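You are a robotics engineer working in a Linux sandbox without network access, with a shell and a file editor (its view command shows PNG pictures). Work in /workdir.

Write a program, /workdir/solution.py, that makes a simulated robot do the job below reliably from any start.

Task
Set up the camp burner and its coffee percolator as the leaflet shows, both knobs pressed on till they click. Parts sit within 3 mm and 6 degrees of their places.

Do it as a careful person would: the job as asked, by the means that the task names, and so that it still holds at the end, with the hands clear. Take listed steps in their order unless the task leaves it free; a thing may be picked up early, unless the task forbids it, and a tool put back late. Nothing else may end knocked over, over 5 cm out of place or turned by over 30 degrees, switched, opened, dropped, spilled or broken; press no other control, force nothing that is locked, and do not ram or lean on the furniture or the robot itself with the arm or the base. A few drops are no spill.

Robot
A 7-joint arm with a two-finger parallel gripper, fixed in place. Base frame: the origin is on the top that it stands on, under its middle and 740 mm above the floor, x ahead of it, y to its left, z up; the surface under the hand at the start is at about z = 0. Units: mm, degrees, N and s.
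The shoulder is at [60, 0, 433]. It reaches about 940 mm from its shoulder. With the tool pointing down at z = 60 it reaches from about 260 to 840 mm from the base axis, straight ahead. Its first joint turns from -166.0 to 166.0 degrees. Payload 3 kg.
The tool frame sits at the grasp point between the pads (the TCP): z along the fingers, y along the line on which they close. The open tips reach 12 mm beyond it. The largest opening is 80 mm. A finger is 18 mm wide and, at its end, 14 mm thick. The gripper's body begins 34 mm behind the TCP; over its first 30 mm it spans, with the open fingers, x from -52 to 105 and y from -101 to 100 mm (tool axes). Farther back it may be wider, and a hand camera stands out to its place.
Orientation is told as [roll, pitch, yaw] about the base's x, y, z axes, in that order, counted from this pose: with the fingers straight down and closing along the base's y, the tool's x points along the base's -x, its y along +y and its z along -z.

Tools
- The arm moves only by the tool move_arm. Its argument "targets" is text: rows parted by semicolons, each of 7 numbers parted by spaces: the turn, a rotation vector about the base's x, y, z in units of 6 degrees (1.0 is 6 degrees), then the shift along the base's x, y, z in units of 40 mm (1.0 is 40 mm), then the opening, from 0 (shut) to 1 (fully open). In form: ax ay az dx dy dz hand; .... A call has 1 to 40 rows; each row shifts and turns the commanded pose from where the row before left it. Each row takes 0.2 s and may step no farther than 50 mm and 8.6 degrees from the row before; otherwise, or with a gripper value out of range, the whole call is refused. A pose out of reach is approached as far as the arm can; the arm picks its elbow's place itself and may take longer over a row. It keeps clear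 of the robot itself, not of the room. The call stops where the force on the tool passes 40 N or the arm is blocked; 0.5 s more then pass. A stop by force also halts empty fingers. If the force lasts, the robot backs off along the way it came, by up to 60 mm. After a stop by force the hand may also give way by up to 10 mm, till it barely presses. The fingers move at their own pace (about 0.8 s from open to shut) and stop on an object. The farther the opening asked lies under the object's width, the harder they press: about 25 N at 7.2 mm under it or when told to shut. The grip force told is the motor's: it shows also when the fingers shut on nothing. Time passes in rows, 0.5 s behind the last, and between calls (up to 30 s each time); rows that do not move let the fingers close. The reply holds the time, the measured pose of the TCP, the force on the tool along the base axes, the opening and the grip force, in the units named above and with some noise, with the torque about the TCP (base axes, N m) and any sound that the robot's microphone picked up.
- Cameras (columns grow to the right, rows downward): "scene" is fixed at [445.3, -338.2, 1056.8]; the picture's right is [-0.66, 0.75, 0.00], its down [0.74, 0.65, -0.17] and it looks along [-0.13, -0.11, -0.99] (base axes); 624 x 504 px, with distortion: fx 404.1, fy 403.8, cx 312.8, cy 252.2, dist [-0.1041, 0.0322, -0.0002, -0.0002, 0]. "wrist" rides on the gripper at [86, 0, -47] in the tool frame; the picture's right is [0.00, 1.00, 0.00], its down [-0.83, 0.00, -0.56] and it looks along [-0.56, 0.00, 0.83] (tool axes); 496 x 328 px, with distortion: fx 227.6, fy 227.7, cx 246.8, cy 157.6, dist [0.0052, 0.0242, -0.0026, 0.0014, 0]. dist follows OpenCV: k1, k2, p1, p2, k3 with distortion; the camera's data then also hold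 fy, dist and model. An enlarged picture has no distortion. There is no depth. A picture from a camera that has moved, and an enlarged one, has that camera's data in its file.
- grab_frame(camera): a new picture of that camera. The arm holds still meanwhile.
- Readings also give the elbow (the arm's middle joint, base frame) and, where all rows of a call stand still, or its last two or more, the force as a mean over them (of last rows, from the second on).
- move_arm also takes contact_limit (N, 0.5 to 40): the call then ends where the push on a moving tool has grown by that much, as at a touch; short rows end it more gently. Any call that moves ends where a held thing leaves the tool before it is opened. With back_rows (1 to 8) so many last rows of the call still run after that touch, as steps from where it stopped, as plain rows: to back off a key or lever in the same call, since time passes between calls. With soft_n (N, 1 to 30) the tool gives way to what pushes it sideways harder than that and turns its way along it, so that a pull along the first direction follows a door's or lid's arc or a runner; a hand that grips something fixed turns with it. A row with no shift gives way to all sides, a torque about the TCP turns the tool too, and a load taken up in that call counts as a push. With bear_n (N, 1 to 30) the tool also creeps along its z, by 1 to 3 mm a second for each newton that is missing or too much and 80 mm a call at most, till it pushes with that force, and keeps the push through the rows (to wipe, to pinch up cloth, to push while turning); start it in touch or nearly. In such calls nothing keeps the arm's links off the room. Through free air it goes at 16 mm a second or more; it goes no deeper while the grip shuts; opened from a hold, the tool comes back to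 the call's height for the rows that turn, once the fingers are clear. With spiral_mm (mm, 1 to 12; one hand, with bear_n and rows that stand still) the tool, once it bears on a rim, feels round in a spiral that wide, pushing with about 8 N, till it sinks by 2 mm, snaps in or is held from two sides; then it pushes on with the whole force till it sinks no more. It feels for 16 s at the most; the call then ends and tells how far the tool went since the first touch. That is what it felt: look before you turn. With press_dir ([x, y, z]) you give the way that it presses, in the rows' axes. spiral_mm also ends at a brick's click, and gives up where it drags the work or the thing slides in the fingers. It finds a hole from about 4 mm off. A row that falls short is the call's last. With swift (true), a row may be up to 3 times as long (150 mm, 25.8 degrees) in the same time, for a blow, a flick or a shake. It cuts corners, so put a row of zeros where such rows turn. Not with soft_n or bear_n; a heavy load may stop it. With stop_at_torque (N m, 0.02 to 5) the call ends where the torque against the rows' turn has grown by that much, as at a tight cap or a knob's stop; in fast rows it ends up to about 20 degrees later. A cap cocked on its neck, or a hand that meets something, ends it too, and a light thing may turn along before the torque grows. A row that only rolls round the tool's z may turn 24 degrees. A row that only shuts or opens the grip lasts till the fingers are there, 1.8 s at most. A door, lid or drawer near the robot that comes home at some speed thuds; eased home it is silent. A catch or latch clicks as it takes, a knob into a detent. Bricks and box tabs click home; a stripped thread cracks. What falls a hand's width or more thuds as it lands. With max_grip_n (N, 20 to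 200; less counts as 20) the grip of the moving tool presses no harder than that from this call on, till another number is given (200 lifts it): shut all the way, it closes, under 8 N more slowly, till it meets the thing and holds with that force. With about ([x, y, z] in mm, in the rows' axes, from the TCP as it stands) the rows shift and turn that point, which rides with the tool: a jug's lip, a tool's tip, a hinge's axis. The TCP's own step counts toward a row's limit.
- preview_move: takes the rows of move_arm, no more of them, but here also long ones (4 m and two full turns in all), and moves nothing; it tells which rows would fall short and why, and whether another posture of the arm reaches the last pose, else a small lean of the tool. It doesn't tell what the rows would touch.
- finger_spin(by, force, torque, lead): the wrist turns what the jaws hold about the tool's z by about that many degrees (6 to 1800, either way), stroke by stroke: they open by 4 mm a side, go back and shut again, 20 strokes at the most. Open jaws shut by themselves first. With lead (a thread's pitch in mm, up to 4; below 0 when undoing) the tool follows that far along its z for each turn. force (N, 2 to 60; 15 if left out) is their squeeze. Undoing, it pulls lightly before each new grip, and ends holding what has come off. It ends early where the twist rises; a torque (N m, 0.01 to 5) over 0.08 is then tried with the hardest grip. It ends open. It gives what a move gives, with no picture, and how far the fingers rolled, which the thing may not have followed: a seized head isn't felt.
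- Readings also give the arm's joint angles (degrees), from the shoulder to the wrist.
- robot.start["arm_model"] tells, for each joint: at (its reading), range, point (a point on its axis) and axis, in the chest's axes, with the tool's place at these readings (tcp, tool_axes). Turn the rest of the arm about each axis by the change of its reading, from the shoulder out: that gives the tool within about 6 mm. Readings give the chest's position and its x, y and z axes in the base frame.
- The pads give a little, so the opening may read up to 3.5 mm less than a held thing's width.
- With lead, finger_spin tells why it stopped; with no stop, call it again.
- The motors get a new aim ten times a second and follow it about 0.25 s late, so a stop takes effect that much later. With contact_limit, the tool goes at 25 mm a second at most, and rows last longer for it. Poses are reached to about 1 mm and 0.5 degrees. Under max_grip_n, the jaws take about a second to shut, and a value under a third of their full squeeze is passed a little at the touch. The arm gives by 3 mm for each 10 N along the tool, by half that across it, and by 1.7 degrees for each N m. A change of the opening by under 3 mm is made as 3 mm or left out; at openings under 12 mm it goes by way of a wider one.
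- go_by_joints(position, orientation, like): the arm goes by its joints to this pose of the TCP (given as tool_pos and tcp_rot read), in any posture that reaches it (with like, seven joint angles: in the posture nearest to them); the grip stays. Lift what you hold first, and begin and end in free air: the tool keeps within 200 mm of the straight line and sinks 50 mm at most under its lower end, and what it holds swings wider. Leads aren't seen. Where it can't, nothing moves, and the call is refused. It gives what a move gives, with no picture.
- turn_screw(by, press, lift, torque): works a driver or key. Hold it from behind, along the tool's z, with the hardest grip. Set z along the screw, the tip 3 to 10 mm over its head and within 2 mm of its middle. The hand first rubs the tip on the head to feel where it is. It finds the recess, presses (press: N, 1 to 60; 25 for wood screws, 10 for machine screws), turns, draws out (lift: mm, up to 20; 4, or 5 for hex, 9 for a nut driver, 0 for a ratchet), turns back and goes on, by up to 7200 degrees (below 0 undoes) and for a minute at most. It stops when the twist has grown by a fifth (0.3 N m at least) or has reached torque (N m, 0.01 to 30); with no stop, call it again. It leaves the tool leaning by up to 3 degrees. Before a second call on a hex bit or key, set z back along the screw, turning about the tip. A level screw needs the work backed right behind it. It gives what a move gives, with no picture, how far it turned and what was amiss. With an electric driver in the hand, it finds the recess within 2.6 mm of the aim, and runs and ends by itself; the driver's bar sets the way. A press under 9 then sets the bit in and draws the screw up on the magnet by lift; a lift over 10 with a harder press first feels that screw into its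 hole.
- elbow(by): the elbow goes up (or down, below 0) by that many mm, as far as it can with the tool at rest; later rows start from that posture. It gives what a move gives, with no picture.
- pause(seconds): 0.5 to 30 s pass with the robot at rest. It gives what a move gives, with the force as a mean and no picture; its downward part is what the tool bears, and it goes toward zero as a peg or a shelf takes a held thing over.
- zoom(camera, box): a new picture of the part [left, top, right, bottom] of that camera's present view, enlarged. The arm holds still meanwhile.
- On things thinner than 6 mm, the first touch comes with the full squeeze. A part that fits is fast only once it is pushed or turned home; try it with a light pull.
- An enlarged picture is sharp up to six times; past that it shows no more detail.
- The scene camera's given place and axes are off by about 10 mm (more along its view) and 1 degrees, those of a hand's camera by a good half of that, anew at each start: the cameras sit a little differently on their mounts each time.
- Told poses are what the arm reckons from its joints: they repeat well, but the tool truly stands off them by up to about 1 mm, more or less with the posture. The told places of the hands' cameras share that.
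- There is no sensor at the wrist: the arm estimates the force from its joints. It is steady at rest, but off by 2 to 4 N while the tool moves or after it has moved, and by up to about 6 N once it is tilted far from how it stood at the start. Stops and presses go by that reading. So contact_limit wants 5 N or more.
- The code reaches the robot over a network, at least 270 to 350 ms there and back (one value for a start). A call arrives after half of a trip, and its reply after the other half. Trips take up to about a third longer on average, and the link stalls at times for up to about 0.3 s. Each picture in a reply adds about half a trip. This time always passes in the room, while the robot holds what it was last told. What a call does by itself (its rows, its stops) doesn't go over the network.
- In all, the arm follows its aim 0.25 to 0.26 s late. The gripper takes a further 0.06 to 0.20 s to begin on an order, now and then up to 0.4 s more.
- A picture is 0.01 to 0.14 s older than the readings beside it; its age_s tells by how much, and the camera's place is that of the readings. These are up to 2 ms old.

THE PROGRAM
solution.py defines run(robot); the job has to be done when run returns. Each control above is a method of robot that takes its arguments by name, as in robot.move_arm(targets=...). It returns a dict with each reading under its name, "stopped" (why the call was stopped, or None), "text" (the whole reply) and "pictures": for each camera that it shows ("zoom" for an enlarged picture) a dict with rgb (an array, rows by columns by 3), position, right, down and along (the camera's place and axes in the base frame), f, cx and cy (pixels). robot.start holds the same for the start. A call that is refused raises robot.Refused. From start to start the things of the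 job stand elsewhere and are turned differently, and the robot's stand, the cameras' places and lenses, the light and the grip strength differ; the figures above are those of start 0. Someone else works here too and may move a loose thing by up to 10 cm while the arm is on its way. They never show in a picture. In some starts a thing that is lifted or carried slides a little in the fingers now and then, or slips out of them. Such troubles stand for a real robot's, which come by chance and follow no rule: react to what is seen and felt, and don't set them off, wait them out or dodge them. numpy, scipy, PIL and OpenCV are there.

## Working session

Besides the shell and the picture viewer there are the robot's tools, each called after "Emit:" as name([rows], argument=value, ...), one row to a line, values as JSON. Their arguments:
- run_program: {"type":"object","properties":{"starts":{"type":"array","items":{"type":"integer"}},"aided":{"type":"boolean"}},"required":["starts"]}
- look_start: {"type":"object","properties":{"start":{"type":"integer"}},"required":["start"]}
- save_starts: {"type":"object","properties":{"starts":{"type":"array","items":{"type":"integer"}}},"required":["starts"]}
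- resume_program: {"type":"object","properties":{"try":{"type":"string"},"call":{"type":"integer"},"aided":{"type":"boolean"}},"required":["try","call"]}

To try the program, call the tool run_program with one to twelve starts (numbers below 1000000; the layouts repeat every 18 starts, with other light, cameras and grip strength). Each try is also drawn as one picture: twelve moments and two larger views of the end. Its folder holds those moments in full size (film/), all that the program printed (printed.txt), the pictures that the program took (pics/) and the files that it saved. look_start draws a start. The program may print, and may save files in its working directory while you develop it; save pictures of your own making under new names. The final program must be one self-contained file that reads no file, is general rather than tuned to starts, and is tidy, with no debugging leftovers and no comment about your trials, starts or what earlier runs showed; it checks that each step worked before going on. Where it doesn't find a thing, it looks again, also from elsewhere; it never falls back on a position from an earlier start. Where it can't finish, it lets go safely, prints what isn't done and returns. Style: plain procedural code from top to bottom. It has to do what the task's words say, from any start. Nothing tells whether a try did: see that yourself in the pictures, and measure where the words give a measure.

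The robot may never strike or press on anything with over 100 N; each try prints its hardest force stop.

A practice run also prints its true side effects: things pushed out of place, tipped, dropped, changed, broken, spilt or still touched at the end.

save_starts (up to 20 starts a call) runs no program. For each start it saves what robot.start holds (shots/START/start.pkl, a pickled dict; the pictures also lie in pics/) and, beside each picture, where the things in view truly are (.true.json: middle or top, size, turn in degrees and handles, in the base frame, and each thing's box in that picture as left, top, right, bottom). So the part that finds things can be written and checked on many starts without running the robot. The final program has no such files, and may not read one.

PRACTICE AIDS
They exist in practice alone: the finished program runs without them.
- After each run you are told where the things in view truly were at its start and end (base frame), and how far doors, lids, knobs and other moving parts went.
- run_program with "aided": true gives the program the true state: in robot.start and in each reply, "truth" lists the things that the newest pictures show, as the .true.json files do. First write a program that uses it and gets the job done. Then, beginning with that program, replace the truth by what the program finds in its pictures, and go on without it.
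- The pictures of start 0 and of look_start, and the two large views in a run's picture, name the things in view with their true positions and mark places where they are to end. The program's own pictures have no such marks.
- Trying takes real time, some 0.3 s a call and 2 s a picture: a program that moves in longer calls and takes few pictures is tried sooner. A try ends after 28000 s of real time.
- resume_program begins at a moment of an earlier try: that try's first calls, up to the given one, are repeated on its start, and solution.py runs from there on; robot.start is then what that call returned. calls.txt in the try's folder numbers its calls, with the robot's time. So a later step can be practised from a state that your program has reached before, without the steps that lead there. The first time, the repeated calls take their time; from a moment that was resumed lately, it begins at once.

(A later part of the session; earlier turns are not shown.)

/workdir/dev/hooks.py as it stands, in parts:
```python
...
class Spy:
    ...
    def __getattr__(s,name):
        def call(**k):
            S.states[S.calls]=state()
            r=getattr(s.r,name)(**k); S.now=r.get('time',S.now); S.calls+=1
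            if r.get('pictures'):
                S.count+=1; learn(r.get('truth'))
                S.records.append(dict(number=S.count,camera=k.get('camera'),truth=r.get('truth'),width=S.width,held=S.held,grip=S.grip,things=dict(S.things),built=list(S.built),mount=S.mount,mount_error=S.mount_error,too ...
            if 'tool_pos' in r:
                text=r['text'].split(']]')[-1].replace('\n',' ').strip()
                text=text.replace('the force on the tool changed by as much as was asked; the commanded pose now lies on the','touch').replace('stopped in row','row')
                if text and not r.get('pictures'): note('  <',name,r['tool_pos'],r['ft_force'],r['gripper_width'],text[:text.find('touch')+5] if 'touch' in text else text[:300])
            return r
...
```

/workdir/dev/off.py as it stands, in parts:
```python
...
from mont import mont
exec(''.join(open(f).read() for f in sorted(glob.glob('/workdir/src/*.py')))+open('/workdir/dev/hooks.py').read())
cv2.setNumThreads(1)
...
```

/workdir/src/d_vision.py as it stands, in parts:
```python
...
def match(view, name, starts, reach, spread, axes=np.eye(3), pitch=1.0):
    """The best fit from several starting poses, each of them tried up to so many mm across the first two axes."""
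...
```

```bash
cd /workdir && cat > lg <<'E'
#!/bin/bash
# lg RUN [from] [to] : compact log
grep -v " travel \| zoom for \|  seen \| shut \| lifted \| entry " runs/$1/log.txt | grep -v "< move_arm.*touch$" | awk -v a=${2:-0} -v b=${3:-99999} '$1+0>=a && $1+0<=b' | sed -e 's/  */ /g' -e 's/\[ /[/g' -e 's/0\.\([0-9]\)/.\1/g' | cut -d' ' -f2,4- | cut -c1-${W:-150}
E
chmod +x lg; ./lg 019_start40
```

```text
5.8 c4 p2 burner .71 .63
35.6 c14 p7 mount [9.77 2.59 5.96 .71 -.06 -.52] misfit .3
35.6 c14 p7 leaflet .17
91.1 c33 p23 look gas knob .92 err [.2 1.4 -.5] tilt 0/0
91.1 c33 p23 hold gas knob cost 3.0 (0, 0, 2) of 6
97.4 c36 p24 look gas knob .86 err [.4 1.1 .2] tilt 0/0
103.1 c39 p24 down [1. -.2 .8 .1 .2 .1]
112.4 c43 p25 in hand gas knob q .84 .85 [-.1 .5 .4 0. .1 -0. ] [-.2 .5 .4 0. .1 -0. ] err [-.2 1.3 .2] tilt 0/0
112.4 c44 p26 target burner q .95 [-.3 .3 .3 -0. -0. -.1]
119.8 c48 p26 sunk [-.1 .3 .7 .2 -.3 0. ] [2.5 1.4 .6] 27.3 False
128.6 c53 p26 pressed 12 [.1 -.1 1.1 .2 .3 0. ] [-.7 -.3 3.3] False
131.5 c55 p26 < move_arm [509.1, -165.8, 54.4] [.1, 1.0, .7] .0 heard: snap stops so far: 1, the hardest at 40 N row 3: the force on the tool passed i
131.5 c55 p26 pressed 20 [.5 -.2 .1 -0. -.1 0. ] [.1 1. .7] True
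133.1 c56 p26 < move_arm [509.0, -166.1, 58.3] [.1, -.5, .0] .0 stops so far: 1, the hardest at 40 N
135.7 c57 p26 < move_arm [508.8, -165.9, 97.8] [.3, 1.8, .2] .0 stops so far: 1, the hardest at 40 N
135.7 c58 p27 check gas knob q .84 .85 [.1 .1 -.2 -0. .2 -0. ] [.1 .1 -.3 -0. .3 -0. ] err [-.4 1.4 .3] tilt 0/0
141.8 c59 p27 < move_arm [65.6, -435.7, 25.9] [-.7, 2.2, .8] .0 stops so far: 1, the hardest at 40 N
141.8 c61 p29 look burner head .88 err [-.3 1.1 -.2] tilt 0/0
141.8 c61 p29 hold burner head cost 2.1 (10, 0, 7) of 89
148.5 c62 p29 < move_arm [68.7, -466.3, 7.1] [-1.0, 2.4, -.7] 61.1 stops so far: 1, the hardest at 40 N
148.5 c64 p30 look burner head .86 err [-.3 .7 .3] tilt 0/0
151.1 c65 p30 < move_arm [681.0, -466.4, 65.5] [-.3, .8, 1.3] 61.1 stops so far: 1, the hardest at 40 N
152.7 c66 p30 < move_arm [681.1, -466.9, 51.6] [.3, 1.9, 1.0] 61.1 stops so far: 1, the hardest at 40 N
154.4 c67 p30 < move_arm [679.5, -467.2, 35.2] [.6, 1.2, 1.2] 61.1 stops so far: 1, the hardest at 40 N
154.4 c67 p30 down [-0. -1.1 -.4 -.2 -.1 .3]
156.1 c68 p30 < move_arm [679.5, -467.1, 35.4] [.1, 1.8, .5] 46.8 stops so far: 1, the hardest at 40 N
158.5 c69 p30 < move_arm [679.9, -467.4, 7.1] [1.2, 1.8, -1.9] 46.8 stops so far: 1, the hardest at 40 N
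166.9 c70 p30 < move_arm [442.0, -225.3, 104.6] [.9, .2, -.4] 46.8 stops so far: 1, the hardest at 40 N
166.9 c71 p31 in hand burner head q .79 .79 [.2 .4 .8 .2 .1 0. ] [.3 .4 .8 .2 .1 0. ] err [-.4 -.2 .9] tilt 0/1
166.9 c72 p32 target burner q .90 [.5 -.5 -.1 0. 0. .1]
169.6 c73 p32 < move_arm [442.0, -227.0, 96.9] [1.4, .7, -.6] 46.8 stops so far: 1, the hardest at 40 N
171.1 c74 p32 < move_arm [441.2, -225.9, 88.5] [.1, .0, -.3] 46.8 stops so far: 1, the hardest at 40 N
172.5 c75 p32 < move_arm [441.1, -226.4, 78.4] [-.1, 2.0, -.5] 46.8 stops so far: 1, the hardest at 40 N
174.3 c76 p32 < move_arm [441.8, -227.0, 62.3] [.2, 2.6, 2.9] 46.8 stops so far: 1, the hardest at 40 N
174.3 c76 p32 sunk [.5 -.5 -.6 -.1 .2 .3] [.2 2.6 2.9] 46.8 False
176.0 c77 p32 < move_arm [441.8, -227.1, 62.3] [.7, 1.6, -.3] 6.9 stops so far: 1, the hardest at 40 N
178.8 c78 p32 < move_arm [441.6, -226.9, 105.8] [1.0, 1.5, -.5] 6.9 stops so far: 1, the hardest at 40 N
178.8 c79 p33 check burner head q .87 .87 [.3 -.7 -.1 0. .1 0. ] [.3 -.7 -.2 -.1 0. -0. ] err [-.3 1.4 .2] tilt 0/0
185.1 c80 p33 < move_arm [693.8, -417.5, 25.3] [1.1, .0, .6] 6.9 stops so far: 1, the hardest at 40 N
185.1 c82 p35 look burner cap .99 err [-.4 .7 -.2] tilt 0/0
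185.1 c82 p35 hold burner cap cost 2.3 (10, 0, 7) of 40
196.8 c83 p35 < move_arm [725.0, -386.6, 56.8] [-1.2, .7, 1.9] 63.8 stops so far: 1, the hardest at 40 N
197.8 c84 p35 < move_arm [725.0, -386.6, 56.8] [-1.1, .7, 1.9] 63.8 stops so far: 1, the hardest at 40 N
197.8 c86 p36 look burner cap .98 err [-.5 .8 .5] tilt 0/0
20.3 c87 p36 < move_arm [725.0, -386.7, 52.7] [.9, -.3, .3] 63.8 stops so far: 1, the hardest at 40 N
201.9 c88 p36 < move_arm [724.7, -387.0, 39.5] [1.5, 1.1, 2.0] 63.8 stops so far: 1, the hardest at 40 N
203.8 c89 p36 < move_arm [723.8, -386.0, 23.4] [.0, 2.7, .1] 63.8 stops so far: 1, the hardest at 40 N
203.8 c89 p36 down [.7 -.3 .2 .2 -0. 0. ]
205.5 c90 p36 < move_arm [723.8, -386.0, 23.6] [-.6, 2.2, .4] 49.1 stops so far: 1, the hardest at 40 N
207.9 c91 p36 < move_arm [723.8, -386.3, 58.0] [-.4, 1.8, -1.7] 49.1 stops so far: 1, the hardest at 40 N
213.5 c92 p36 < move_arm [441.3, -225.8, 105.7] [-.3, -.1, -.1] 49.1 stops so far: 1, the hardest at 40 N
213.5 c93 p37 in hand burner cap q .83 .86 [.3 .5 .6 -0. -.1 -0. ] [.5 .5 .6 -.1 .5 -0. ] err [-.7 1. 1.2] tilt 0/0
213.5 c94 p38 target burner head q .85 [-.5 -.8 0. .1 -0. -0. ]
216.1 c95 p38 < move_arm [44.6, -225.2, 98.1] [-.3, .3, -.6] 49.1 stops so far: 1, the hardest at 40 N
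217.5 c96 p38 < move_arm [44.0, -225.0, 88.2] [.4, 2.1, -1.0] 49.1 stops so far: 1, the hardest at 40 N
218.9 c97 p38 < move_arm [44.4, -224.7, 8.4] [-1.1, 2.1, -1.4] 49.1 stops so far: 1, the hardest at 40 N
22.8 c98 p38 sunk [-.3 -.5 -.3 .1 -.2 .1] [-.2 .1 1.7] 49.1 False
222.0 c99 p38 < move_arm [439.6, -225.7, 7.5] [.0, .1, 1.2] 63.2 stops so far: 1, the hardest at 40 N
224.8 c100 p38 < move_arm [439.5, -225.1, 114.6] [1.0, 1.9, 2.2] 63.2 stops so far: 1, the hardest at 40 N
224.8 c101 p39 check burner cap q .88 .89 [-.4 .1 .2 .1 0. 0. ] [-.4 .1 .2 .3 0. -0. ] err [.2 .6 .2] tilt 0/0
229.2 c102 p39 < move_arm [551.7, -312.0, 251.3] [-2.7, 2.1, .5] 63.2 stops so far: 1, the hardest at 40 N
229.2 c104 p41 look support 1 .49 err [.1 .2 .1] tilt 0/0 yaw 0
229.2 c104 p41 hold support 1 cost 3.5 (10, 0, 0) of 15
234.8 c105 p41 < move_arm [59.2, -334.2, 87.9] [-.2, 1.3, -.1] 16.8 stops so far: 1, the hardest at 40 N
234.8 c107 p42 look support 1 .65 err [-.7 .7 .3] tilt 0/0 yaw -0
237.1 c108 p42 < move_arm [589.3, -333.9, 83.0] [-.1, -.2, .2] 16.8 stops so far: 1, the hardest at 40 N
238.7 c109 p42 < move_arm [589.3, -334.6, 69.9] [-.5, -.2, 2.7] 16.8 stops so far: 1, the hardest at 40 N
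24.5 c110 p42 < move_arm [589.5, -334.0, 52.9] [-.2, .5, -.7] 16.8 stops so far: 1, the hardest at 40 N
24.5 c110 p42 down [0. .4 -.6 -0. 0. -.2]
241.8 c111 p42 < move_arm [589.5, -333.9, 53.1] [-.4, .6, -.5] 4.0 stops so far: 1, the hardest at 40 N
244.2 c112 p42 < move_arm [589.0, -334.0, 88.3] [-.2, .3, .3] 4.0 stops so far: 1, the hardest at 40 N
253.5 c113 p42 < move_arm [426.6, -269.6, 143.7] [-1.2, 1.6, .7] 4.0 stops so far: 1, the hardest at 40 N
256.2 c114 p42 < move_arm [402.8, -26.0, 122.0] [-.1, -.9, .8] 4.0 stops so far: 1, the hardest at 40 N
256.2 c115 p43 in hand support 1 q .61 .52 [.2 .3 .2 .2 -.3 .1] [-2.8 .1 2.2 -.1 -.4 -0. ] err [-1.4 -0. 1. ] tilt 0/0 yaw -0
256.2 c116 p44 target burner q .96 [.4 .3 .1 0. -0. -0. ]
258.8 c117 p44 < move_arm [402.2, -259.7, 114.1] [-.1, 1.3, .8] 4.0 stops so far: 1, the hardest at 40 N
26.2 c118 p44 < move_arm [402.8, -261.0, 105.4] [-.5, .6, -.1] 4.0 stops so far: 1, the hardest at 40 N
261.7 c119 p44 < move_arm [402.2, -259.9, 95.7] [1.2, -.2, -.9] 4.0 stops so far: 1, the hardest at 40 N
263.8 c120 p44 sunk [-0. .3 0. .1 .1 .1] [-.4 .6 2.6] 4.0 False
265.0 c121 p44 < move_arm [402.3, -259.8, 78.9] [-.5, .8, 1.6] 17.0 stops so far: 1, the hardest at 40 N
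267.8 c122 p44 < move_arm [401.6, -259.6, 123.7] [.1, .8, .2] 17.0 stops so far: 1, the hardest at 40 N
267.8 c123 p45 check support 1 q .74 .75 [.2 .7 0. -0. 0. -0. ] [.5 .9 .1 .2 -.2 -0. ] err [-0. .1 .3] tilt 0/0 yaw -1
273.2 c124 p45 < move_arm [616.3, -344.9, 251.2] [-.1, 1.4, -.2] 17.0 stops so far: 1, the hardest at 40 N
273.2 c126 p47 look support 2 .52 err [1.7 -.8 .1] tilt 0/0 yaw -0
273.2 c126 p47 hold support 2 cost 2.6 (0, 0, 0) of 15
284.8 c127 p47 < move_arm [63.1, -303.7, 87.9] [1.0, .3, .0] 17.0 stops so far: 1, the hardest at 40 N
285.8 c128 p47 < move_arm [63.1, -303.8, 88.0] [.9, .3, -.1] 17.0 stops so far: 1, the hardest at 40 N
285.8 c130 p48 look support 2 .63 err [-.2 .7 .3] tilt 0/0 yaw -0
288.1 c131 p48 < move_arm [627.6, -302.7, 83.3] [.1, .6, .0] 17.0 stops so far: 1, the hardest at 40 N
289.7 c132 p48 < move_arm [628.0, -302.7, 68.7] [1.3, 2.1, .8] 17.0 stops so far: 1, the hardest at 40 N
291.4 c133 p48 < move_arm [628.5, -301.5, 53.7] [-.6, 1.2, 1.4] 17.0 stops so far: 1, the hardest at 40 N
291.4 c133 p48 down [.4 1. .2 -0. -.1 -.2]
292.6 c134 p48 < move_arm [628.4, -301.5, 53.8] [-.7, 1.1, 1.4] 4.0 stops so far: 1, the hardest at 40 N
295.0 c135 p48 < move_arm [628.0, -302.0, 88.4] [-1.2, .4, .0] 4.0 stops so far: 1, the hardest at 40 N
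301.6 c136 p48 < move_arm [49.3, -242.6, 123.0] [-1.6, 2.1, -.2] 4.0 stops so far: 1, the hardest at 40 N
301.6 c137 p49 in hand support 2 q .70 .73 [-.1 .4 -.1 0. .1 .1] [-3.5 .1 3.6 .1 -.6 -.1] err [-0. 1. .9] tilt 0/0 yaw -0
301.6 c138 p50 target burner q .94 [0. 1. -.1 0. 0. -0. ]
304.4 c139 p50 < move_arm [489.8, -242.1, 114.7] [1.1, 2.6, -.1] 4.0 stops so far: 1, the hardest at 40 N
305.8 c140 p50 < move_arm [49.1, -241.3, 105.6] [1.7, 1.6, .4] 4.0 stops so far: 1, the hardest at 40 N
307.2 c141 p50 < move_arm [49.0, -242.7, 96.3] [.6, .9, .7] 4.0 stops so far: 1, the hardest at 40 N
309.4 c142 p50 sunk [-.1 -.1 .2 -0. 0. .1] [-.3 .9 .3] 4.0 False
31.6 c143 p50 < move_arm [49.6, -24.9, 79.9] [-.3, .8, .5] 17.0 stops so far: 1, the hardest at 40 N
313.4 c144 p50 < move_arm [49.2, -241.3, 124.4] [-.3, 3.4, -.3] 17.0 stops so far: 1, the hardest at 40 N
313.4 c145 p51 check support 2 q .83 .66 [-.1 .5 0. -.1 0. -0. ] [-4.5 -1.6 .5 -3.1 4.9 -.5] err [-.1 1. .2] tilt 0/0 yaw -1
318.6 c146 p51 < move_arm [688.5, -231.6, 25.7] [.0, 2.3, .5] 17.0 stops so far: 1, the hardest at 40 N
318.6 c148 p53 look support 3 .71 err [-.7 2.6 .1] tilt 0/0 yaw 0
318.6 c148 p53 hold support 3 cost 3.5 (10, 0, 1) of 7
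325.7 c149 p53 < move_arm [665.7, -268.2, 87.9] [.8, 1.3, -.6] 17.0 stops so far: 1, the hardest at 40 N
325.7 c151 p54 look support 3 .59 err [-.1 2.2 .1] tilt 0/0 yaw -0
328.0 c152 p54 < move_arm [666.5, -268.4, 83.2] [2.8, .8, 1.2] 17.0 stops so far: 1, the hardest at 40 N
329.6 c153 p54 < move_arm [666.9, -27.0, 69.2] [1.2, -.3, -.5] 17.0 stops so far: 1, the hardest at 40 N
331.2 c154 p54 < move_arm [666.2, -269.8, 53.8] [1.0, .3, .5] 17.0 stops so far: 1, the hardest at 40 N
331.2 c154 p54 down [-0. .4 .5 .4 -.2 -.1]
332.5 c155 p54 < move_arm [666.3, -269.8, 53.9] [.3, -1.0, 2.4] 4.0 stops so far: 1, the hardest at 40 N
335.0 c156 p54 < move_arm [665.8, -269.7, 87.3] [.4, 2.6, -.7] 4.0 stops so far: 1, the hardest at 40 N
34.3 c157 p54 < move_arm [431.5, -175.0, 123.5] [.4, -.2, .1] 4.0 stops so far: 1, the hardest at 40 N
34.3 c158 p55 in hand support 3 q .82 .81 [-.2 .6 -.2 0. .2 .1] [-3.2 .3 1.2 -.3 2.6 -.2] err [-.2 2.1 1.1] tilt 0/0 yaw 0
34.3 c159 p56 target burner q .94 [-0. -.5 -0. 0. 0. 0. ]
343.1 c160 p56 < move_arm [431.5, -175.3, 115.0] [1.3, .8, .8] 4.0 stops so far: 1, the hardest at 40 N
344.5 c161 p56 < move_arm [43.3, -176.8, 106.2] [.5, .7, .9] 4.0 stops so far: 1, the hardest at 40 N
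345.9 c162 p56 < move_arm [43.8, -175.8, 96.5] [-.3, -.6, 2.7] 4.0 stops so far: 1, the hardest at 40 N
348.1 c163 p56 sunk [0. .2 .3 .3 .3 .2] [.8 1. -.1] 4.0 False
349.3 c164 p56 < move_arm [431.0, -176.0, 8.1] [1.2, .4, -.7] 17.0 stops so far: 1, the hardest at 40 N
352.1 c165 p56 < move_arm [431.1, -175.9, 124.4] [-1.4, -.2, -1.0] 17.0 stops so far: 1, the hardest at 40 N
352.1 c166 p57 check support 3 q .80 .80 [-.2 -.4 0. 0. 0. 0. ] [-.3 .2 .6 .1 .1 -0. ] err [-0. 1. .3] tilt 0/0 yaw -1
356.5 c167 p57 < move_arm [326.6, -162.0, 25.9] [.8, .3, -1.0] 17.0 stops so far: 1, the hardest at 40 N
356.5 c169 p59 look pot .94 err [.4 .2 -.1] tilt 0/0 yaw -0
356.5 c169 p59 hold pot cost 3.0 (20, 0, 17) of 98
366.4 c170 p59 < move_arm [289.4, -18.6, 157.3] [-.2, 1.5, -.1] 17.0 stops so far: 1, the hardest at 40 N
366.4 c172 p60 look pot .75 err [.6 .4 .3] tilt 0/0 yaw -0
369.7 c173 p60 < move_arm [289.9, -18.8, 152.4] [.8, 2.0, -1.1] 17.0 stops so far: 1, the hardest at 40 N
371.3 c174 p60 < move_arm [29.2, -18.4, 139.2] [.8, .1, -.2] 17.0 stops so far: 1, the hardest at 40 N
373.2 c175 p60 < move_arm [289.9, -18.4, 122.0] [-1.8, .7, 1.5] 17.0 stops so far: 1, the hardest at 40 N
373.2 c175 p60 down [.3 -.3 -.5 0. -.3 -.4]
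374.4 c176 p60 < move_arm [289.9, -18.5, 122.2] [-1.6, -.3, 1.6] 4.0 stops so far: 1, the hardest at 40 N
376.8 c177 p60 < move_arm [289.0, -18.5, 156.7] [-.7, .6, -2.2] 4.0 stops so far: 1, the hardest at 40 N
38.9 c178 p60 < move_arm [419.7, -261.2, 231.1] [-.6, 1.3, -2.7] 4.0 stops so far: 1, the hardest at 40 N
38.9 c179 p61 in hand pot q .73 .68 [-.1 -0. .5 -.2 .3 .7] [.4 -0. -.6 -0. .3 .3] err [-.1 1.1 .4] tilt 0/0 yaw 1
38.9 c180 p62 target burner q .95 [-.1 .4 -0. -0. -0. -0. ]
383.6 c181 p62 < move_arm [42.1, -261.3, 223.2] [.8, 3.1, -2.7] 4.0 stops so far: 1, the hardest at 40 N
385.5 c182 p62 < move_arm [419.5, -261.5, 204.6] [-.8, .0, -3.7] 4.0 stops so far: 1, the hardest at 40 N
386.9 c183 p62 < move_arm [419.7, -261.0, 195.1] [.7, 1.2, -3.6] 4.0 stops so far: 1, the hardest at 40 N
388.4 c184 p62 sunk [.3 0. -.4 -0. .2 .1] [.7 .6 -2.2] 4.0 False
389.6 c185 p62 < move_arm [42.2, -261.2, 191.7] [.6, .4, -.1] 16.0 stops so far: 1, the hardest at 40 N
392.5 c186 p62 < move_arm [419.9, -261.0, 236.1] [.3, 1.7, -.9] 16.0 stops so far: 1, the hardest at 40 N
392.5 c187 p63 check pot q .78 .79 [.1 -.2 -.1 -.1 .2 -.1] [-.2 -.6 -.1 -.3 .3 -.1] err [.6 .5 .2] tilt 0/0 yaw 0
396.9 c188 p63 < move_arm [518.9, -404.2, 248.0] [.9, .8, 1.4] 16.0 stops so far: 1, the hardest at 40 N
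396.9 c190 p65 look pump stem .81 err [.8 1.3 -.6] tilt 17/17
396.9 c190 p65 hold pump stem cost 1.9 (0, 0, 22) of 174
405.3 c191 p65 < move_arm [442.5, -441.1, 148.1] [-.4, 1.7, .6] 19.9 stops so far: 1, the hardest at 40 N
405.3 c193 p66 look pump stem .88 err [1.5 1.1 -.3] tilt 17/17
409.0 c194 p66 < move_arm [444.8, -44.8, 144.4] [-.4, .0, .9] 19.9 stops so far: 1, the hardest at 40 N
41.6 c195 p66 < move_arm [447.9, -438.4, 13.7] [3.4, .9, 1.3] 19.9 stops so far: 1, the hardest at 40 N
412.2 c196 p66 < move_arm [451.1, -435.5, 115.3] [-.1, .5, .2] 19.9 stops so far: 1, the hardest at 40 N
412.2 c196 p66 down [-.2 .3 -.1 .4 .2 -.5]
413.6 c197 p66 < move_arm [451.6, -435.5, 115.6] [-1.1, -1.8, .4] 6.3 stops so far: 1, the hardest at 40 N
416.1 c198 p66 < move_arm [451.1, -435.1, 149.8] [-.2, 1.6, .8] 6.3 stops so far: 1, the hardest at 40 N
422.4 c199 p66 < move_arm [441.8, -225.5, 341.6] [.1, .9, .6] 6.3 stops so far: 1, the hardest at 40 N
422.4 c200 p67 in hand pump stem q .80 .82 [.4 -0. .2 .2 0. -0. ] [1.1 0. -.1 .2 .2 -0. ] err [.8 -.7 .1] tilt 0/0
422.4 c201 p68 target pot q .85 [0. -.2 -.1 .1 .1 -.1]
425.1 c202 p68 < move_arm [441.8, -225.6, 334.0] [.7, .0, -.4] 6.3 stops so far: 1, the hardest at 40 N
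431.9 c203 p68 < move_arm [441.7, -226.2, 213.8] [1.0, -.1, 1.7] 6.3 stops so far: 1, the hardest at 40 N
433.4 c204 p68 < move_arm [442.1, -226.2, 205.7] [1.1, 1.6, 1.2] 6.3 stops so far: 1, the hardest at 40 N
435.1 c205 p68 sunk [-.2 .1 -1. -.2 -.3 .1] [-.8 .8 1.8] 6.3 False
436.6 c206 p68 < move_arm [441.4, -226.0, 195.3] [-.8, .8, .7] 2.2 stops so far: 1, the hardest at 40 N
439.4 c207 p68 < move_arm [44.6, -226.2, 24.2] [.3, 1.3, -.5] 2.2 stops so far: 1, the hardest at 40 N
439.4 c208 p69 check pump stem q .77 .78 [-.2 .5 -.1 -.1 .1 0. ] [-.3 .3 -.5 -0. .2 0. ] err [-.3 .3 .1] tilt 0/0
445.0 c209 p69 < move_arm [27.9, 6.9, 25.5] [.9, 1.7, .5] 2.2 stops so far: 1, the hardest at 40 N
445.0 c211 p71 look basket .98 err [-.4 .7 .1] tilt 0/0
445.0 c211 p71 hold basket cost 9.7 (38, 0, 1) of 10
451.3 c212 p71 < move_arm [228.1, 7.1, 82.7] [.7, 1.7, .4] 2.2 stops so far: 1, the hardest at 40 N
451.3 c214 p72 look basket .68 err [-.4 1.1 .2] tilt 0/0
454.0 c215 p72 < move_arm [228.5, 7.5, 77.9] [-.7, 2.2, -.2] 2.2 stops so far: 1, the hardest at 40 N
455.6 c216 p72 < move_arm [228.4, 7.5, 63.3] [-.1, 2.6, -.9] 2.2 stops so far: 1, the hardest at 40 N
457.3 c217 p72 < move_arm [228.5, 7.5, 47.8] [1.4, .2, .0] 2.2 stops so far: 1, the hardest at 40 N
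457.3 c217 p72 down [-.1 .1 0. 0. -.1 -0. ]
458.5 c218 p72 < move_arm [228.5, 7.6, 47.9] [1.2, .5, .3] 12.6 stops so far: 1, the hardest at 40 N
46.9 c219 p72 < move_arm [228.1, 7.6, 82.8] [-.3, 1.4, -.1] 12.6 stops so far: 1, the hardest at 40 N
468.6 c220 p72 < move_arm [443.3, -226.7, 271.4] [1.1, 1.2, -.7] 12.6 stops so far: 1, the hardest at 40 N
468.6 c221 p73 in hand basket q .94 .94 [.1 .4 .4 .2 -0. .1] [.1 .3 .5 .3 .1 .2] err [.9 .6 .2] tilt 0/0
468.6 c222 p74 target pump stem q .14 [-1.8 -.9 0. 0. 0. 0. ]
468.6 c223 p75 target pot q .79 [.4 .2 -0. -0. -0. 0. ]
471.8 c224 p75 < move_arm [444.4, -227.3, 263.3] [.1, .1, -1.5] 12.6 stops so far: 1, the hardest at 40 N
473.3 c225 p75 < move_arm [444.2, -227.3, 254.4] [-.5, 1.6, .5] 12.6 stops so far: 1, the hardest at 40 N
474.7 c226 p75 < move_arm [443.7, -227.0, 244.8] [1.4, 2.1, .4] 12.6 stops so far: 1, the hardest at 40 N
478.7 c227 p75 < move_arm [445.0, -226.9, 186.4] [.0, 2.1, 6.4] 12.6 stops so far: 1, the hardest at 40 N
478.7 c227 p75 sunk [.9 -0. -.5 .2 0. .2] [0. 2.1 6.4] 12.6 False
48.4 c228 p75 < move_arm [445.5, -227.3, 189.1] [-1.7, 2.1, 7.4] 21.8 stops so far: 1, the hardest at 40 N
483.2 c229 p75 < move_arm [444.3, -227.0, 229.0] [-.3, 1.3, -.1] 22.5 stops so far: 1, the hardest at 40 N
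483.2 c230 p76 check basket q .29 .91 [-.1 .3 0. -0. -.1 -0. ] [2.2 -1. .1 -.4 0. -.1] err [-1.9 1.4 .1] tilt 0/0
49.6 c231 p76 < move_arm [303.5, 148.8, 246.9] [-.5, 1.5, .4] 22.5 stops so far: 1, the hardest at 40 N
49.6 c233 p78 look spreader plate .91 err [-.2 .5 .2] tilt 7/7
49.6 c233 p78 hold spreader plate cost 5.8 (20, 0, 3) of 60
497.4 c234 p78 < move_arm [256.5, 143.6, 56.2] [-.4, 2.5, .6] 3.4 stops so far: 1, the hardest at 40 N
497.4 c236 p79 look spreader plate .45 err [.3 .9 -.1] tilt 6/7
502.0 c237 p79 < move_arm [256.3, 143.3, 116.8] [-1.0, 1.6, .2] 3.4 stops so far: 1, the hardest at 40 N
506.9 c238 p79 < move_arm [362.3, -19.1, 332.4] [1.7, 1.0, 1.1] 3.4 stops so far: 1, the hardest at 40 N
513.0 c241 p81 < move_arm [299.6, 159.5, 247.4] [-.1, 1.0, -.3] 3.4 stops so far: 1, the hardest at 40 N
513.0 c243 p83 look spreader plate .90 err [-.3 .8 .1] tilt 7/7
513.0 c243 p83 hold spreader plate cost 5.8 (20, 0, 3) of 58
519.7 c244 p83 < move_arm [257.1, 143.6, 56.7] [.6, 1.4, .5] 3.4 stops so far: 1, the hardest at 40 N
519.7 c246 p84 look spreader plate .45 err [.1 .6 -.2] tilt 6/7
524.1 c247 p84 < move_arm [256.4, 143.2, 116.5] [-.8, 1.5, .3] 3.4 stops so far: 1, the hardest at 40 N
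529.0 c248 p84 < move_arm [362.5, -19.5, 332.9] [-1.1, 3.1, -2.3] 3.4 stops so far: 1, the hardest at 40 N
535.1 c251 p86 < move_arm [299.4, 159.2, 247.0] [.6, 1.7, 1.9] 3.4 stops so far: 1, the hardest at 40 N
535.1 c253 p88 look spreader plate .92 err [-.3 .5 .4] tilt 7/7
535.1 c253 p88 hold spreader plate cost 5.8 (20, 0, 3) of 59
541.8 c254 p88 < move_arm [257.0, 143.7, 56.6] [1.3, 3.4, -.1] 3.4 stops so far: 1, the hardest at 40 N
541.8 c256 p89 look spreader plate .45 err [.1 .3 0. ] tilt 6/7
546.3 c257 p89 < move_arm [257.0, 143.2, 117.3] [-1.6, .9, 1.5] 3.4 stops so far: 1, the hardest at 40 N
551.0 c258 p89 < move_arm [358.8, -8.9, 333.1] [.4, 2.6, -1.2] 3.4 stops so far: 1, the hardest at 40 N
556.8 c261 p91 < move_arm [292.7, 168.7, 247.2] [-1.5, 1.1, .5] 3.4 stops so far: 1, the hardest at 40 N
556.8 c263 p93 look spreader plate .90 err [-.2 .7 .3] tilt 7/7
556.8 c263 p93 hold spreader plate cost 5.8 (20, 0, 3) of 59
563.0 c264 p93 < move_arm [257.6, 143.7, 57.3] [-.1, 2.4, 1.6] 3.4 stops so far: 1, the hardest at 40 N
563.0 c266 p94 look spreader plate .46 err [-0. .4 -0. ] tilt 6/7
565.7 c267 p94 < move_arm [258.2, 141.6, 52.1] [.3, 2.0, 1.1] 3.4 stops so far: 1, the hardest at 40 N
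567.3 c268 p94 < move_arm [257.6, 14.7, 37.5] [.2, 1.5, .5] 3.4 stops so far: 1, the hardest at 40 N
569.0 c269 p94 < move_arm [259.8, 14.4, 21.8] [-1.1, 1.3, .9] 3.4 stops so far: 1, the hardest at 40 N
569.0 c269 p94 down [.5 -.3 -0. .4 .1 .1]
57.4 c270 p94 < move_arm [259.7, 14.5, 22.0] [-1.2, 1.1, 1.6] 15.1 stops so far: 1, the hardest at 40 N
572.8 c271 p94 < move_arm [26.0, 139.8, 57.1] [-.3, 3.1, 1.1] 15.1 stops so far: 1, the hardest at 40 N
581.6 c272 p94 < move_arm [444.1, -226.6, 249.7] [-1.8, 1.2, 1.5] 15.1 stops so far: 1, the hardest at 40 N
581.6 c273 p95 in hand spreader plate q .70 .85 [.4 .2 .4 .5 .2 .2] [.4 .2 .7 1.2 1.3 .5] err [0. .1 .5] tilt 0/2
581.6 c274 p96 target basket q .76 [2.2 -.7 -0. -0. -0. 0. ]
584.3 c275 p96 < move_arm [445.7, -227.3, 242.2] [-.2, .8, .6] 15.1 stops so far: 1, the hardest at 40 N
585.7 c276 p96 < move_arm [446.2, -228.6, 232.8] [.9, .0, .7] 15.1 stops so far: 1, the hardest at 40 N
587.1 c277 p96 < move_arm [445.5, -227.4, 223.7] [-1.3, .9, -.5] 15.1 stops so far: 1, the hardest at 40 N
589.5 c278 p96 sunk [.1 -.3 -1. 0. .1 .1] [-.4 1.8 2.3] 15.1 False
59.7 c279 p96 < move_arm [445.5, -228.0, 202.5] [-.4, 1.6, 1.3] 3.0 stops so far: 1, the hardest at 40 N
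593.5 c280 p96 < move_arm [444.9, -228.0, 247.2] [-.3, 1.0, 1.3] 3.0 stops so far: 1, the hardest at 40 N
593.5 c281 p97 check spreader plate q .83 .85 [-.1 -.2 -.5 0. .1 0. ] [-.1 -.3 -.7 -.1 .1 0. ] err [.3 1.6 .1] tilt 0/0
598.1 c282 p97 < move_arm [434.0, -44.6, 25.7] [1.8, 1.1, .7] 3.0 stops so far: 1, the hardest at 40 N
598.1 c284 p99 look lid .85 err [-.3 1.4 -.2] tilt 0/0
598.1 c284 p99 hold lid cost 3.4 (0, 0, 0) of 127
607.0 c285 p99 < move_arm [39.0, -43.5, 65.5] [1.0, 2.5, 1.7] 39.1 stops so far: 1, the hardest at 40 N
607.0 c287 p100 look lid .59 err [-.3 1.3 .2] tilt 0/0
609.7 c288 p100 < move_arm [39.1, -43.5, 61.5] [.9, 1.6, 1.5] 39.1 stops so far: 1, the hardest at 40 N
611.3 c289 p100 < move_arm [391.1, -43.8, 47.5] [-.5, 2.4, 1.3] 39.1 stops so far: 1, the hardest at 40 N
613.1 c290 p100 < move_arm [39.7, -43.5, 31.3] [1.6, -1.1, .6] 39.1 stops so far: 1, the hardest at 40 N
613.1 c290 p100 down [-0. -.2 -.1 .2 -.3 -.1]
614.5 c291 p100 < move_arm [39.7, -43.5, 31.2] [1.5, -1.1, .5] 24.8 stops so far: 1, the hardest at 40 N
617.0 c292 p100 < move_arm [39.6, -43.6, 66.0] [.1, 2.9, -1.6] 24.8 stops so far: 1, the hardest at 40 N
626.6 c293 p100 < move_arm [444.1, -226.4, 254.6] [-1.0, 1.8, .0] 24.8 stops so far: 1, the hardest at 40 N
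626.6 c294 p101 in hand lid q .84 .85 [-0. .5 .2 .3 -0. 0. ] [0. .5 .2 .3 -0. 0. ] err [.1 .1 0. ] tilt 0/0
626.6 c295 p102 target pot q .79 [-.5 -.2 -.1 -.1 .1 -.5]
629.2 c296 p102 < move_arm [442.8, -227.2, 246.9] [.7, 1.6, 1.1] 24.8 stops so far: 1, the hardest at 40 N
63.7 c297 p102 < move_arm [443.9, -227.0, 237.4] [.4, -.1, -.2] 24.8 stops so far: 1, the hardest at 40 N
632.1 c298 p102 < move_arm [444.3, -227.4, 228.1] [-.8, 1.6, .3] 24.8 stops so far: 1, the hardest at 40 N
633.7 c299 p102 < move_arm [444.6, -226.8, 215.0] [-.6, -.1, 5.6] 24.8 stops so far: 1, the hardest at 40 N
633.7 c299 p102 sunk [.8 .2 -.3 0. -0. -.1] [-.6 -.1 5.6] 24.8 False
635.4 c300 p102 < move_arm [444.6, -226.8, 214.9] [.5, .3, .8] 38.6 stops so far: 1, the hardest at 40 N
638.2 c301 p102 < move_arm [443.5, -226.7, 257.8] [-.6, 1.2, .3] 38.6 stops so far: 1, the hardest at 40 N
638.2 c302 p103 check lid q .86 .86 [.8 -0. -0. -0. -0. 0. ] [.8 -0. -0. -0. -.1 0. ] err [-1. .5 0. ] tilt 0/0
643.8 c303 p103 < move_arm [603.4, -475.1, 25.6] [-1.7, .3, .1] 38.6 stops so far: 1, the hardest at 40 N
643.8 c305 p105 look lid knob .75 err [-.2 1.6 -.2] tilt 0/0
643.8 c305 p105 hold lid knob cost 2.9 (0, 0, 3) of 119
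65.5 c306 p105 < move_arm [581.4, -513.8, 56.5] [-1.4, .3, .1] 47.7 stops so far: 1, the hardest at 40 N
65.5 c308 p106 look lid knob .62 err [.5 1.6 -.7] tilt 0/0
653.0 c309 p106 < move_arm [582.8, -513.3, 5.3] [-.1, .1, -2.2] 47.7 stops so far: 1, the hardest at 40 N
654.6 c310 p106 < move_arm [582.0, -512.9, 37.2] [-.4, 1.4, .5] 47.7 stops so far: 1, the hardest at 40 N
656.4 c311 p106 < move_arm [582.6, -513.8, 2.8] [-1.4, 1.1, .7] 47.7 stops so far: 1, the hardest at 40 N
656.4 c311 p106 down [-.2 .4 -0. .1 .1 -.1]
658.2 c312 p106 < move_arm [582.7, -514.2, 21.1] [-1.6, 2.1, 2.7] 35.1 stops so far: 1, the hardest at 40 N
66.6 c313 p106 < move_arm [582.7, -513.5, 55.0] [-.8, .4, -.5] 35.1 stops so far: 1, the hardest at 40 N
666.3 c314 p106 < move_arm [442.9, -226.4, 256.2] [.3, .4, .2] 35.1 stops so far: 1, the hardest at 40 N
666.3 c315 p107 in hand lid knob q .60 .70 [.4 -.1 .4 .2 -.1 -0. ] [1.6 .3 -.7 .2 -.5 0. ] err [1.5 .5 .2] tilt 1/1
666.3 c316 p108 target lid q .82 [.6 -.1 .1 -.1 -0. 0. ]
668.9 c317 p108 < move_arm [444.4, -226.2, 248.6] [.8, .7, .7] 35.1 stops so far: 1, the hardest at 40 N
67.4 c318 p108 < move_arm [444.7, -226.3, 24.3] [.3, 1.9, 1.8] 35.1 stops so far: 1, the hardest at 40 N
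671.8 c319 p108 < move_arm [445.5, -226.5, 23.7] [-1.3, .6, 1.7] 35.1 stops so far: 1, the hardest at 40 N
673.6 c320 p108 < move_arm [445.2, -227.6, 215.9] [.2, 2.5, 4.2] 35.1 stops so far: 1, the hardest at 40 N
673.6 c320 p108 sunk [.4 -1.1 -.1 -.3 .2 -.1] [.2 2.5 4.2] 35.1 False
675.3 c321 p108 < move_arm [445.2, -227.5, 216.0] [1.2, 1.8, .2] 48.1 stops so far: 1, the hardest at 40 N
678.1 c322 p108 < move_arm [444.5, -226.9, 259.0] [1.9, 2.3, .8] 48.1 stops so far: 1, the hardest at 40 N
679.6 c323 p108 < move_arm [444.2, -226.6, 264.5] [.4, .9, -1.1] .0 stops so far: 1, the hardest at 40 N
681.2 c324 p108 < move_arm [444.8, -226.2, 248.4] [.0, .6, 2.1] .0 stops so far: 1, the hardest at 40 N
683.0 c325 p108 pressed 12 [.8 -.1 1.2 .3 .1 0. ] [-.3 .3 2. ] False
684.5 c326 p108 < move_arm [444.4, -226.1, 243.3] [-2.1, .9, 1.6] .0 stops so far: 1, the hardest at 40 N
686.2 c327 p108 pressed 20 [.3 -.4 .4 -.2 .3 -.1] [.4 1.6 1.6] True
687.8 c328 p108 < move_arm [443.7, -226.2, 243.2] [1.3, 2.2, .3] .0 stops so far: 1, the hardest at 40 N
69.5 c329 p108 < move_arm [444.0, -226.7, 283.8] [-.2, .9, -1.0] .0 stops so far: 1, the hardest at 40 N
69.5 c330 p109 check lid knob q .56 .62 [-.2 -.7 .1 0. -0. -0. ] [-.7 -1.1 .9 -1.3 0. 0. ] err [.6 1.5 .1] tilt 0/0
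694.6 c331 p109 < move_arm [443.6, -226.5, 343.8] [-.5, .8, -.8] .0 stops so far: 1, the hardest at 40 N
694.6 c332 p110 END
```

View /workdir/runs/019_start40/film.png

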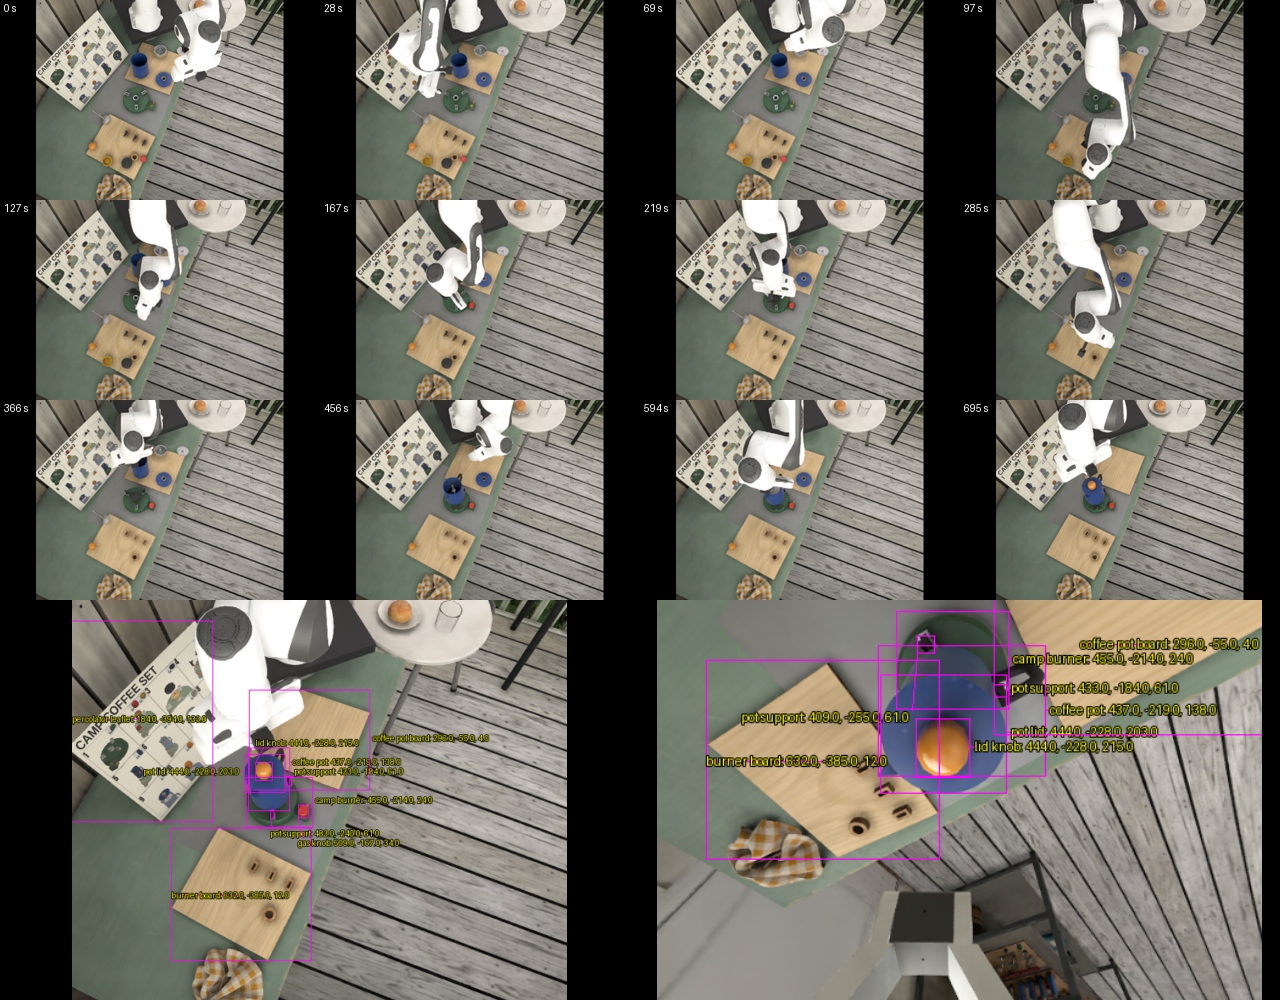

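```bash
cd /workdir && cat > lg <<'E'
#!/usr/bin/env python3
"""lg RUN [from s] [to s] [all] : compact log; by default only the unusual lines"""
import sys,re
run=sys.argv[1]; a=float(sys.argv[2]) if len(sys.argv)>2 else 0; b=float(sys.argv[3]) if len(sys.argv)>3 else 1e9; full=len(sys.argv)>4
def nums(s): return [float(x) for x in re.findall(r'-?\d+\.?\d*',s)]
def vec(s,i=0): return nums(re.findall(r'\[(.*?)\]',s)[i])
n=0
for l in open(f'/workdir/runs/{run}/log.txt'):
    m=re.match(r'\s*([\d.]+)\s+\d+ (c\d+ p\d+) (.*)',l)
    if not m: print(l.rstrip()[:150]); continue
    t,s=float(m[1]),m[3].strip()
    if not a<=t<=b: continue
    s=re.sub(r'stops so far: \d+, the hardest at \d+ N ?','',s)
    w=s.split()[0]
    if w=='<':
        rest=re.sub(r'^< \w+ \[.*?\] \[.*?\] [\d.]+ ?','',s)
        if not rest or (not full and re.fullmatch(r'(heard: snap )?row \d+: touch',rest)): continue
    elif not full:
        if w in('zoom','shut','lifted','entry','pressed','burner','leaflet','mount'): continue
        if w=='travel' and 'None' not in s: continue
        if w=='seen' and not('WRONG' in s and nums(s.split('err')[0])[-1]>.5): continue
        if w=='look' and nums(s.split(' err')[0].split(' at ')[0])[-1]>.5 and 'WRONG' not in s and ('err' not in s or max(map(abs,vec(s)))<2.7): continue
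        if w=='hold' and nums(s.split('cost')[1])[0]<7: continue
        if w=='down' and max(map(abs,vec(s)))<1.5: continue
        if w=='in':
            q=nums(s.split(' q ')[1])
            if q[0]>.55 and q[1]<q[0]+.12 and ('err' not in s or max(map(abs,vec(s,2)))<2.2): continue
        if w=='target' and nums(s.split(' q ')[1])[0]>.6 and max(map(abs,vec(s)))<1.3: continue
        if w=='sunk' and max(map(abs,vec(s)))<1.5: continue
        if w=='check':
            q=nums(s.split(' q ')[1])
            if q[0]>.5 and q[1]<q[0]+.12 and ('err' not in s or max(map(abs,vec(s,2)))<2.2): continue
    s=re.sub(r'\s+',' ',s); s=re.sub(r'(?<!\d)0\.(\d)',r'.\1',s); s=re.sub(r'-?(?<![\d.])0\.(?!\d)','0',s).replace('[ ','[').replace(' ]',']')
    print('%.0f'%t,m[2],s[:170]); n+=1
    if n>70: print('...'); break
E
python3 - <<'E'
s=open('/workdir/dev/hooks.py').read()
s=s.replace("                if text and not","                text=__import__('re').sub(r'stops so far: \\d+, the hardest at \\d+ N ?','',text).strip()\n                if text and not")
open('/workdir/dev/hooks.py','w').write(s)
E
for s in 41 42 43; do echo == $s; ./lg 019_start$s; done
```

```text
== 41
194 c85 p37 hold burner cap cost 7.3 (38, 0, 2) of 3
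217 c96 p40 target burner head q .50 [-.7 -.2 0 0 0 0]
234 c106 p43 blocker pot
267 c117 p46 put down pot [208. -247. 8.] 1.2686045258896563
281 c124 p47 TRUTH MOVED pot [136.0, -338.0, 68.0] -> [195.0, -248.0, 68.0] tilt 0
359 c164 p59 sunk [-.2 .4 9.6 .1 .1 -.1] [-1. -.3 -.7] 4.0 False
364 c167 p60 in hand support 2 q .55 .64 [-.1 0 0 0 0 .1] [-5.7 -.2 .8 0 -2.4 -.3] err [.3 1.9 -.5] tilt 0/0 yaw -0
381 c178 p64 look support 3 .40 err [-.7 -3.9 -.1] tilt 0/0 yaw 0
522 c244 p83 look basket .32 err [-.1 .3 .8] tilt 7/7
539 c251 p87 look basket .92 err [-.1 3.5 .3] tilt 6/7
551 c257 p89 look basket .00 err [-1.4 -3.5 -4.] tilt 0/7
575 c267 p94 look basket .31 err [0 .2 .9] tilt 7/7
603 c277 p99 look basket .32 err [.1 .3 .9] tilt 7/7
629 c288 p104 look basket .32 err [-.3 .1 .9] tilt 7/7
653 c298 p109 look basket .00 err [2. .3 4.] tilt 0/7
659 c301 p110 END
== 42
217 c101 p41 look support 1 .55 err [-3.1 -.1 .1] tilt 0/0 yaw 0
256 c122 p47 look support 2 .50 err [-3.2 -.1 .1] tilt 0/0 yaw 0
278 c132 p49 in hand support 2 q .59 .74 [.1 .4 0 .1 0 .2] [-19.4 .1 1.8 .6 -15.5 .4] err [.6 .3 .1] tilt 0/0 yaw -0
286 c137 p50 sunk [-.1 .1 5.3 0 -.2 .3] [.6 2.9 1.6] 3.8 False
290 c140 p51 check support 2 q .19 .24 [.7 -.2 0 0 0 0] [4.8 -2.6 4.9 3.2 -6.4 -.4] err [-16. -10.3 -9.7] tilt 0/23 yaw -5 WRONG
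296 c143 p53 look support 3 .49 err [4.3 -.6 0] tilt 0/0 yaw -0
370 c177 p62 sunk [.1 .2 23.6 .2 .1 .3] [-1.2 1.4 -.7] 3.2 False
378 c183 p64 sunk [.5 -.5 23.1 0 -.3 0] [-.3 1. 0] 3.2 False
386 c189 p66 sunk [.3 0 23. .2 0 -.1] [1.3 .9 0] 3.2 False
390 c192 p67 in hand pot q .47 .70 [.4 -.4 -.2 .2 .3 -.2] [1.9 0 -.2 0 1. -.1] err [0 -.6 -.1] tilt 0/1 yaw -0
394 c195 p68 sunk [.1 -.6 23.2 0 .1 -.1] [1.1 .8 -.9] 3.2 False
403 c201 p70 sunk [-.5 .7 22.9 0 -.1 0] [.2 -.2 -.3] 3.2 False
411 c207 p72 sunk [.3 -.2 22.6 -.1 -.2 0] [.9 -.6 -1.6] 3.2 False
413 c208 p72 put down pot [657. -138. 9.] .8345454589670976
430 c215 p73 TRUTH MOVED pot [464.0, -187.0, 178.0] -> [665.0, -134.0, 68.0] tilt 0
465 c229 p77 sunk [.5 -.4 22.5 .2 0 .3] [.4 -.1 -.4] 3.2 False
473 c235 p79 sunk [-.3 .2 22.2 .1 -.2 0] [.2 .6 -1.1] 3.2 False
481 c241 p81 sunk [.1 -.5 22.3 .1 .1 0] [.8 .4 -.2] 3.2 False
489 c247 p83 sunk [.2 .3 22.6 .1 0 0] [.2 -.3 -.9] 3.2 False
497 c253 p85 sunk [-.1 -.7 22.4 -.1 -.2 0] [.7 -.1 -1.6] 3.2 False
506 c259 p87 sunk [.4 -.1 22.4 .1 .3 -.1] [1.2 -.1 -1.3] 3.2 False
508 c260 p87 put down pot [655. -138. 8.] .8344011586685142
524 c267 p88 TRUTH MOVED pot [464.0, -186.0, 178.0] -> [664.0, -133.0, 68.0] tilt 0
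554 c278 p91 in hand pot q .52 .69 [-.7 -.2 -.2 .2 -.1 .2] [-.9 -.2 -1.7 0 .1 .3] err [-.7 1.1 0] tilt 0/0 yaw 2
559 c281 p92 sunk [-.2 .1 24. -.1 0 0] [1.5 -.5 -1.] 3.2 False
568 c287 p94 sunk [.9 -.2 23.7 0 -.2 -.1] [2.2 -.3 -2.2] 3.2 False
571 c290 p95 in hand pot q .40 .63 [.2 -.3 -.1 .2 0 0] [2.1 0 -.2 -.3 .5 .7] err [.9 -.4 2.1] tilt 0/1 yaw 1
576 c293 p96 sunk [-.9 .4 23.9 .2 .3 .1] [.5 .5 -1.7] 3.2 False
579 c296 p97 in hand pot q .63 .64 [.1 0 -.1 -.1 .1 .1] [.2 0 -.1 -.2 .1 .2] err [-.5 .1 2.4] tilt 0/0 yaw -0
584 c299 p98 sunk [.5 -.5 23.7 0 -.1 0] [.5 1.1 -1.4] 3.2 False
587 c302 p99 in hand pot q .39 .51 [.1 -.1 0 .3 .4 .1] [2.8 0 1.5 .1 2.9 -.1] err [-.2 -1. 2.3] tilt 0/2 yaw -0
592 c305 p100 sunk [-.3 -.7 24. -.2 -.2 -.1] [-.2 -.5 .4] 3.2 False
596 c308 p101 in hand pot q .41 .59 [.1 0 .1 .1 .1 .1] [2.1 -.1 .1 0 .9 .4] err [.6 -.5 1.7] tilt 0/2 yaw -1
600 c311 p102 sunk [.6 -.5 23.7 .2 .2 -.1] [1.2 -.3 -.9] 3.2 False
602 c312 p102 put down pot [654. -137. 8.] .834516390746332
619 c319 p103 TRUTH MOVED pot [463.0, -185.0, 176.0] -> [662.0, -132.0, 68.0] tilt 0
653 c333 p107 sunk [0 .3 22.5 -.3 0 -.2] [.5 1.8 -.7] 3.2 False
662 c339 p109 sunk [0 .1 22.4 -.1 .1 .2] [.5 1.2 -.7] 3.2 False
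670 c345 p111 sunk [.2 0 22.4 -.3 -.2 -.2] [1. .7 -2.3] 3.2 False
678 c351 p113 sunk [.2 -.4 22.4 .2 -.1 .3] [.6 .1 -1.3] 3.2 False
686 c357 p115 sunk [-.2 .3 22.6 -.1 -.2 -.2] [-.2 1.2 .9] 3.2 False
694 c363 p117 sunk [0 -.2 22.7 -.1 .1 .2] [.5 1.3 -1.] 3.2 False
696 c364 p117 put down pot [653. -136. 8.] .8344471509297757
712 c371 p118 TRUTH MOVED pot [464.0, -186.0, 178.0] -> [662.0, -132.0, 68.0] tilt 0
712 c371 p118 END
== 43
232 c102 p42 look support 1 .64 err [2.9 -3.7 .1] tilt 0/0 yaw -0
263 c117 p45 sunk [-1. -1. 1.6 -.1 .6 -.1] [-2. -2.3 1.7] 4.2 False
273 c123 p48 look support 2 .62 err [2.2 -3.7 .1] tilt 0/0 yaw -0
314 c144 p54 look support 3 .60 err [2.2 -3.6 .1] tilt 0/0 yaw -0
379 c175 p62 in hand pot q .49 .65 [-.2 -.1 -.2 .3 .2 -.1] [-.4 .2 -.3 0 .5 -.7] err [-.3 -1.2 -.4] tilt 0/0 yaw -2
445 c207 p72 hold basket cost 7.4 (30, 0, 1) of 36
576 c270 p90 look lid knob .65 err [-.3 -1.6 -5.1] tilt 0/18
576 c270 p90 hold lid knob cost 12.8 (46, 0, 8) of 1
590 c274 p91 hold lid knob cost 7.9 (38, 0, 10) of 6
595 c277 p92 hold lid knob cost 10.6 (47, 7, 11) of 2
599 c280 p93 hold lid knob cost 10.5 (47, 7, 10) of 2
603 c283 p94 hold lid knob cost 8.5 (38, 0, 11) of 1
640 c299 p97 sunk [.6 -.6 1.6 0 .2 -.3] [-.7 .8 4.] 34.2 False
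658 c309 p98 check lid knob q .38 .64 [.2 -.2 0 0 0 0] [1.8 -.7 1.1 .8 -.6 0] err [-1.4 .3 0] tilt 0/0
663 c311 p99 END
```

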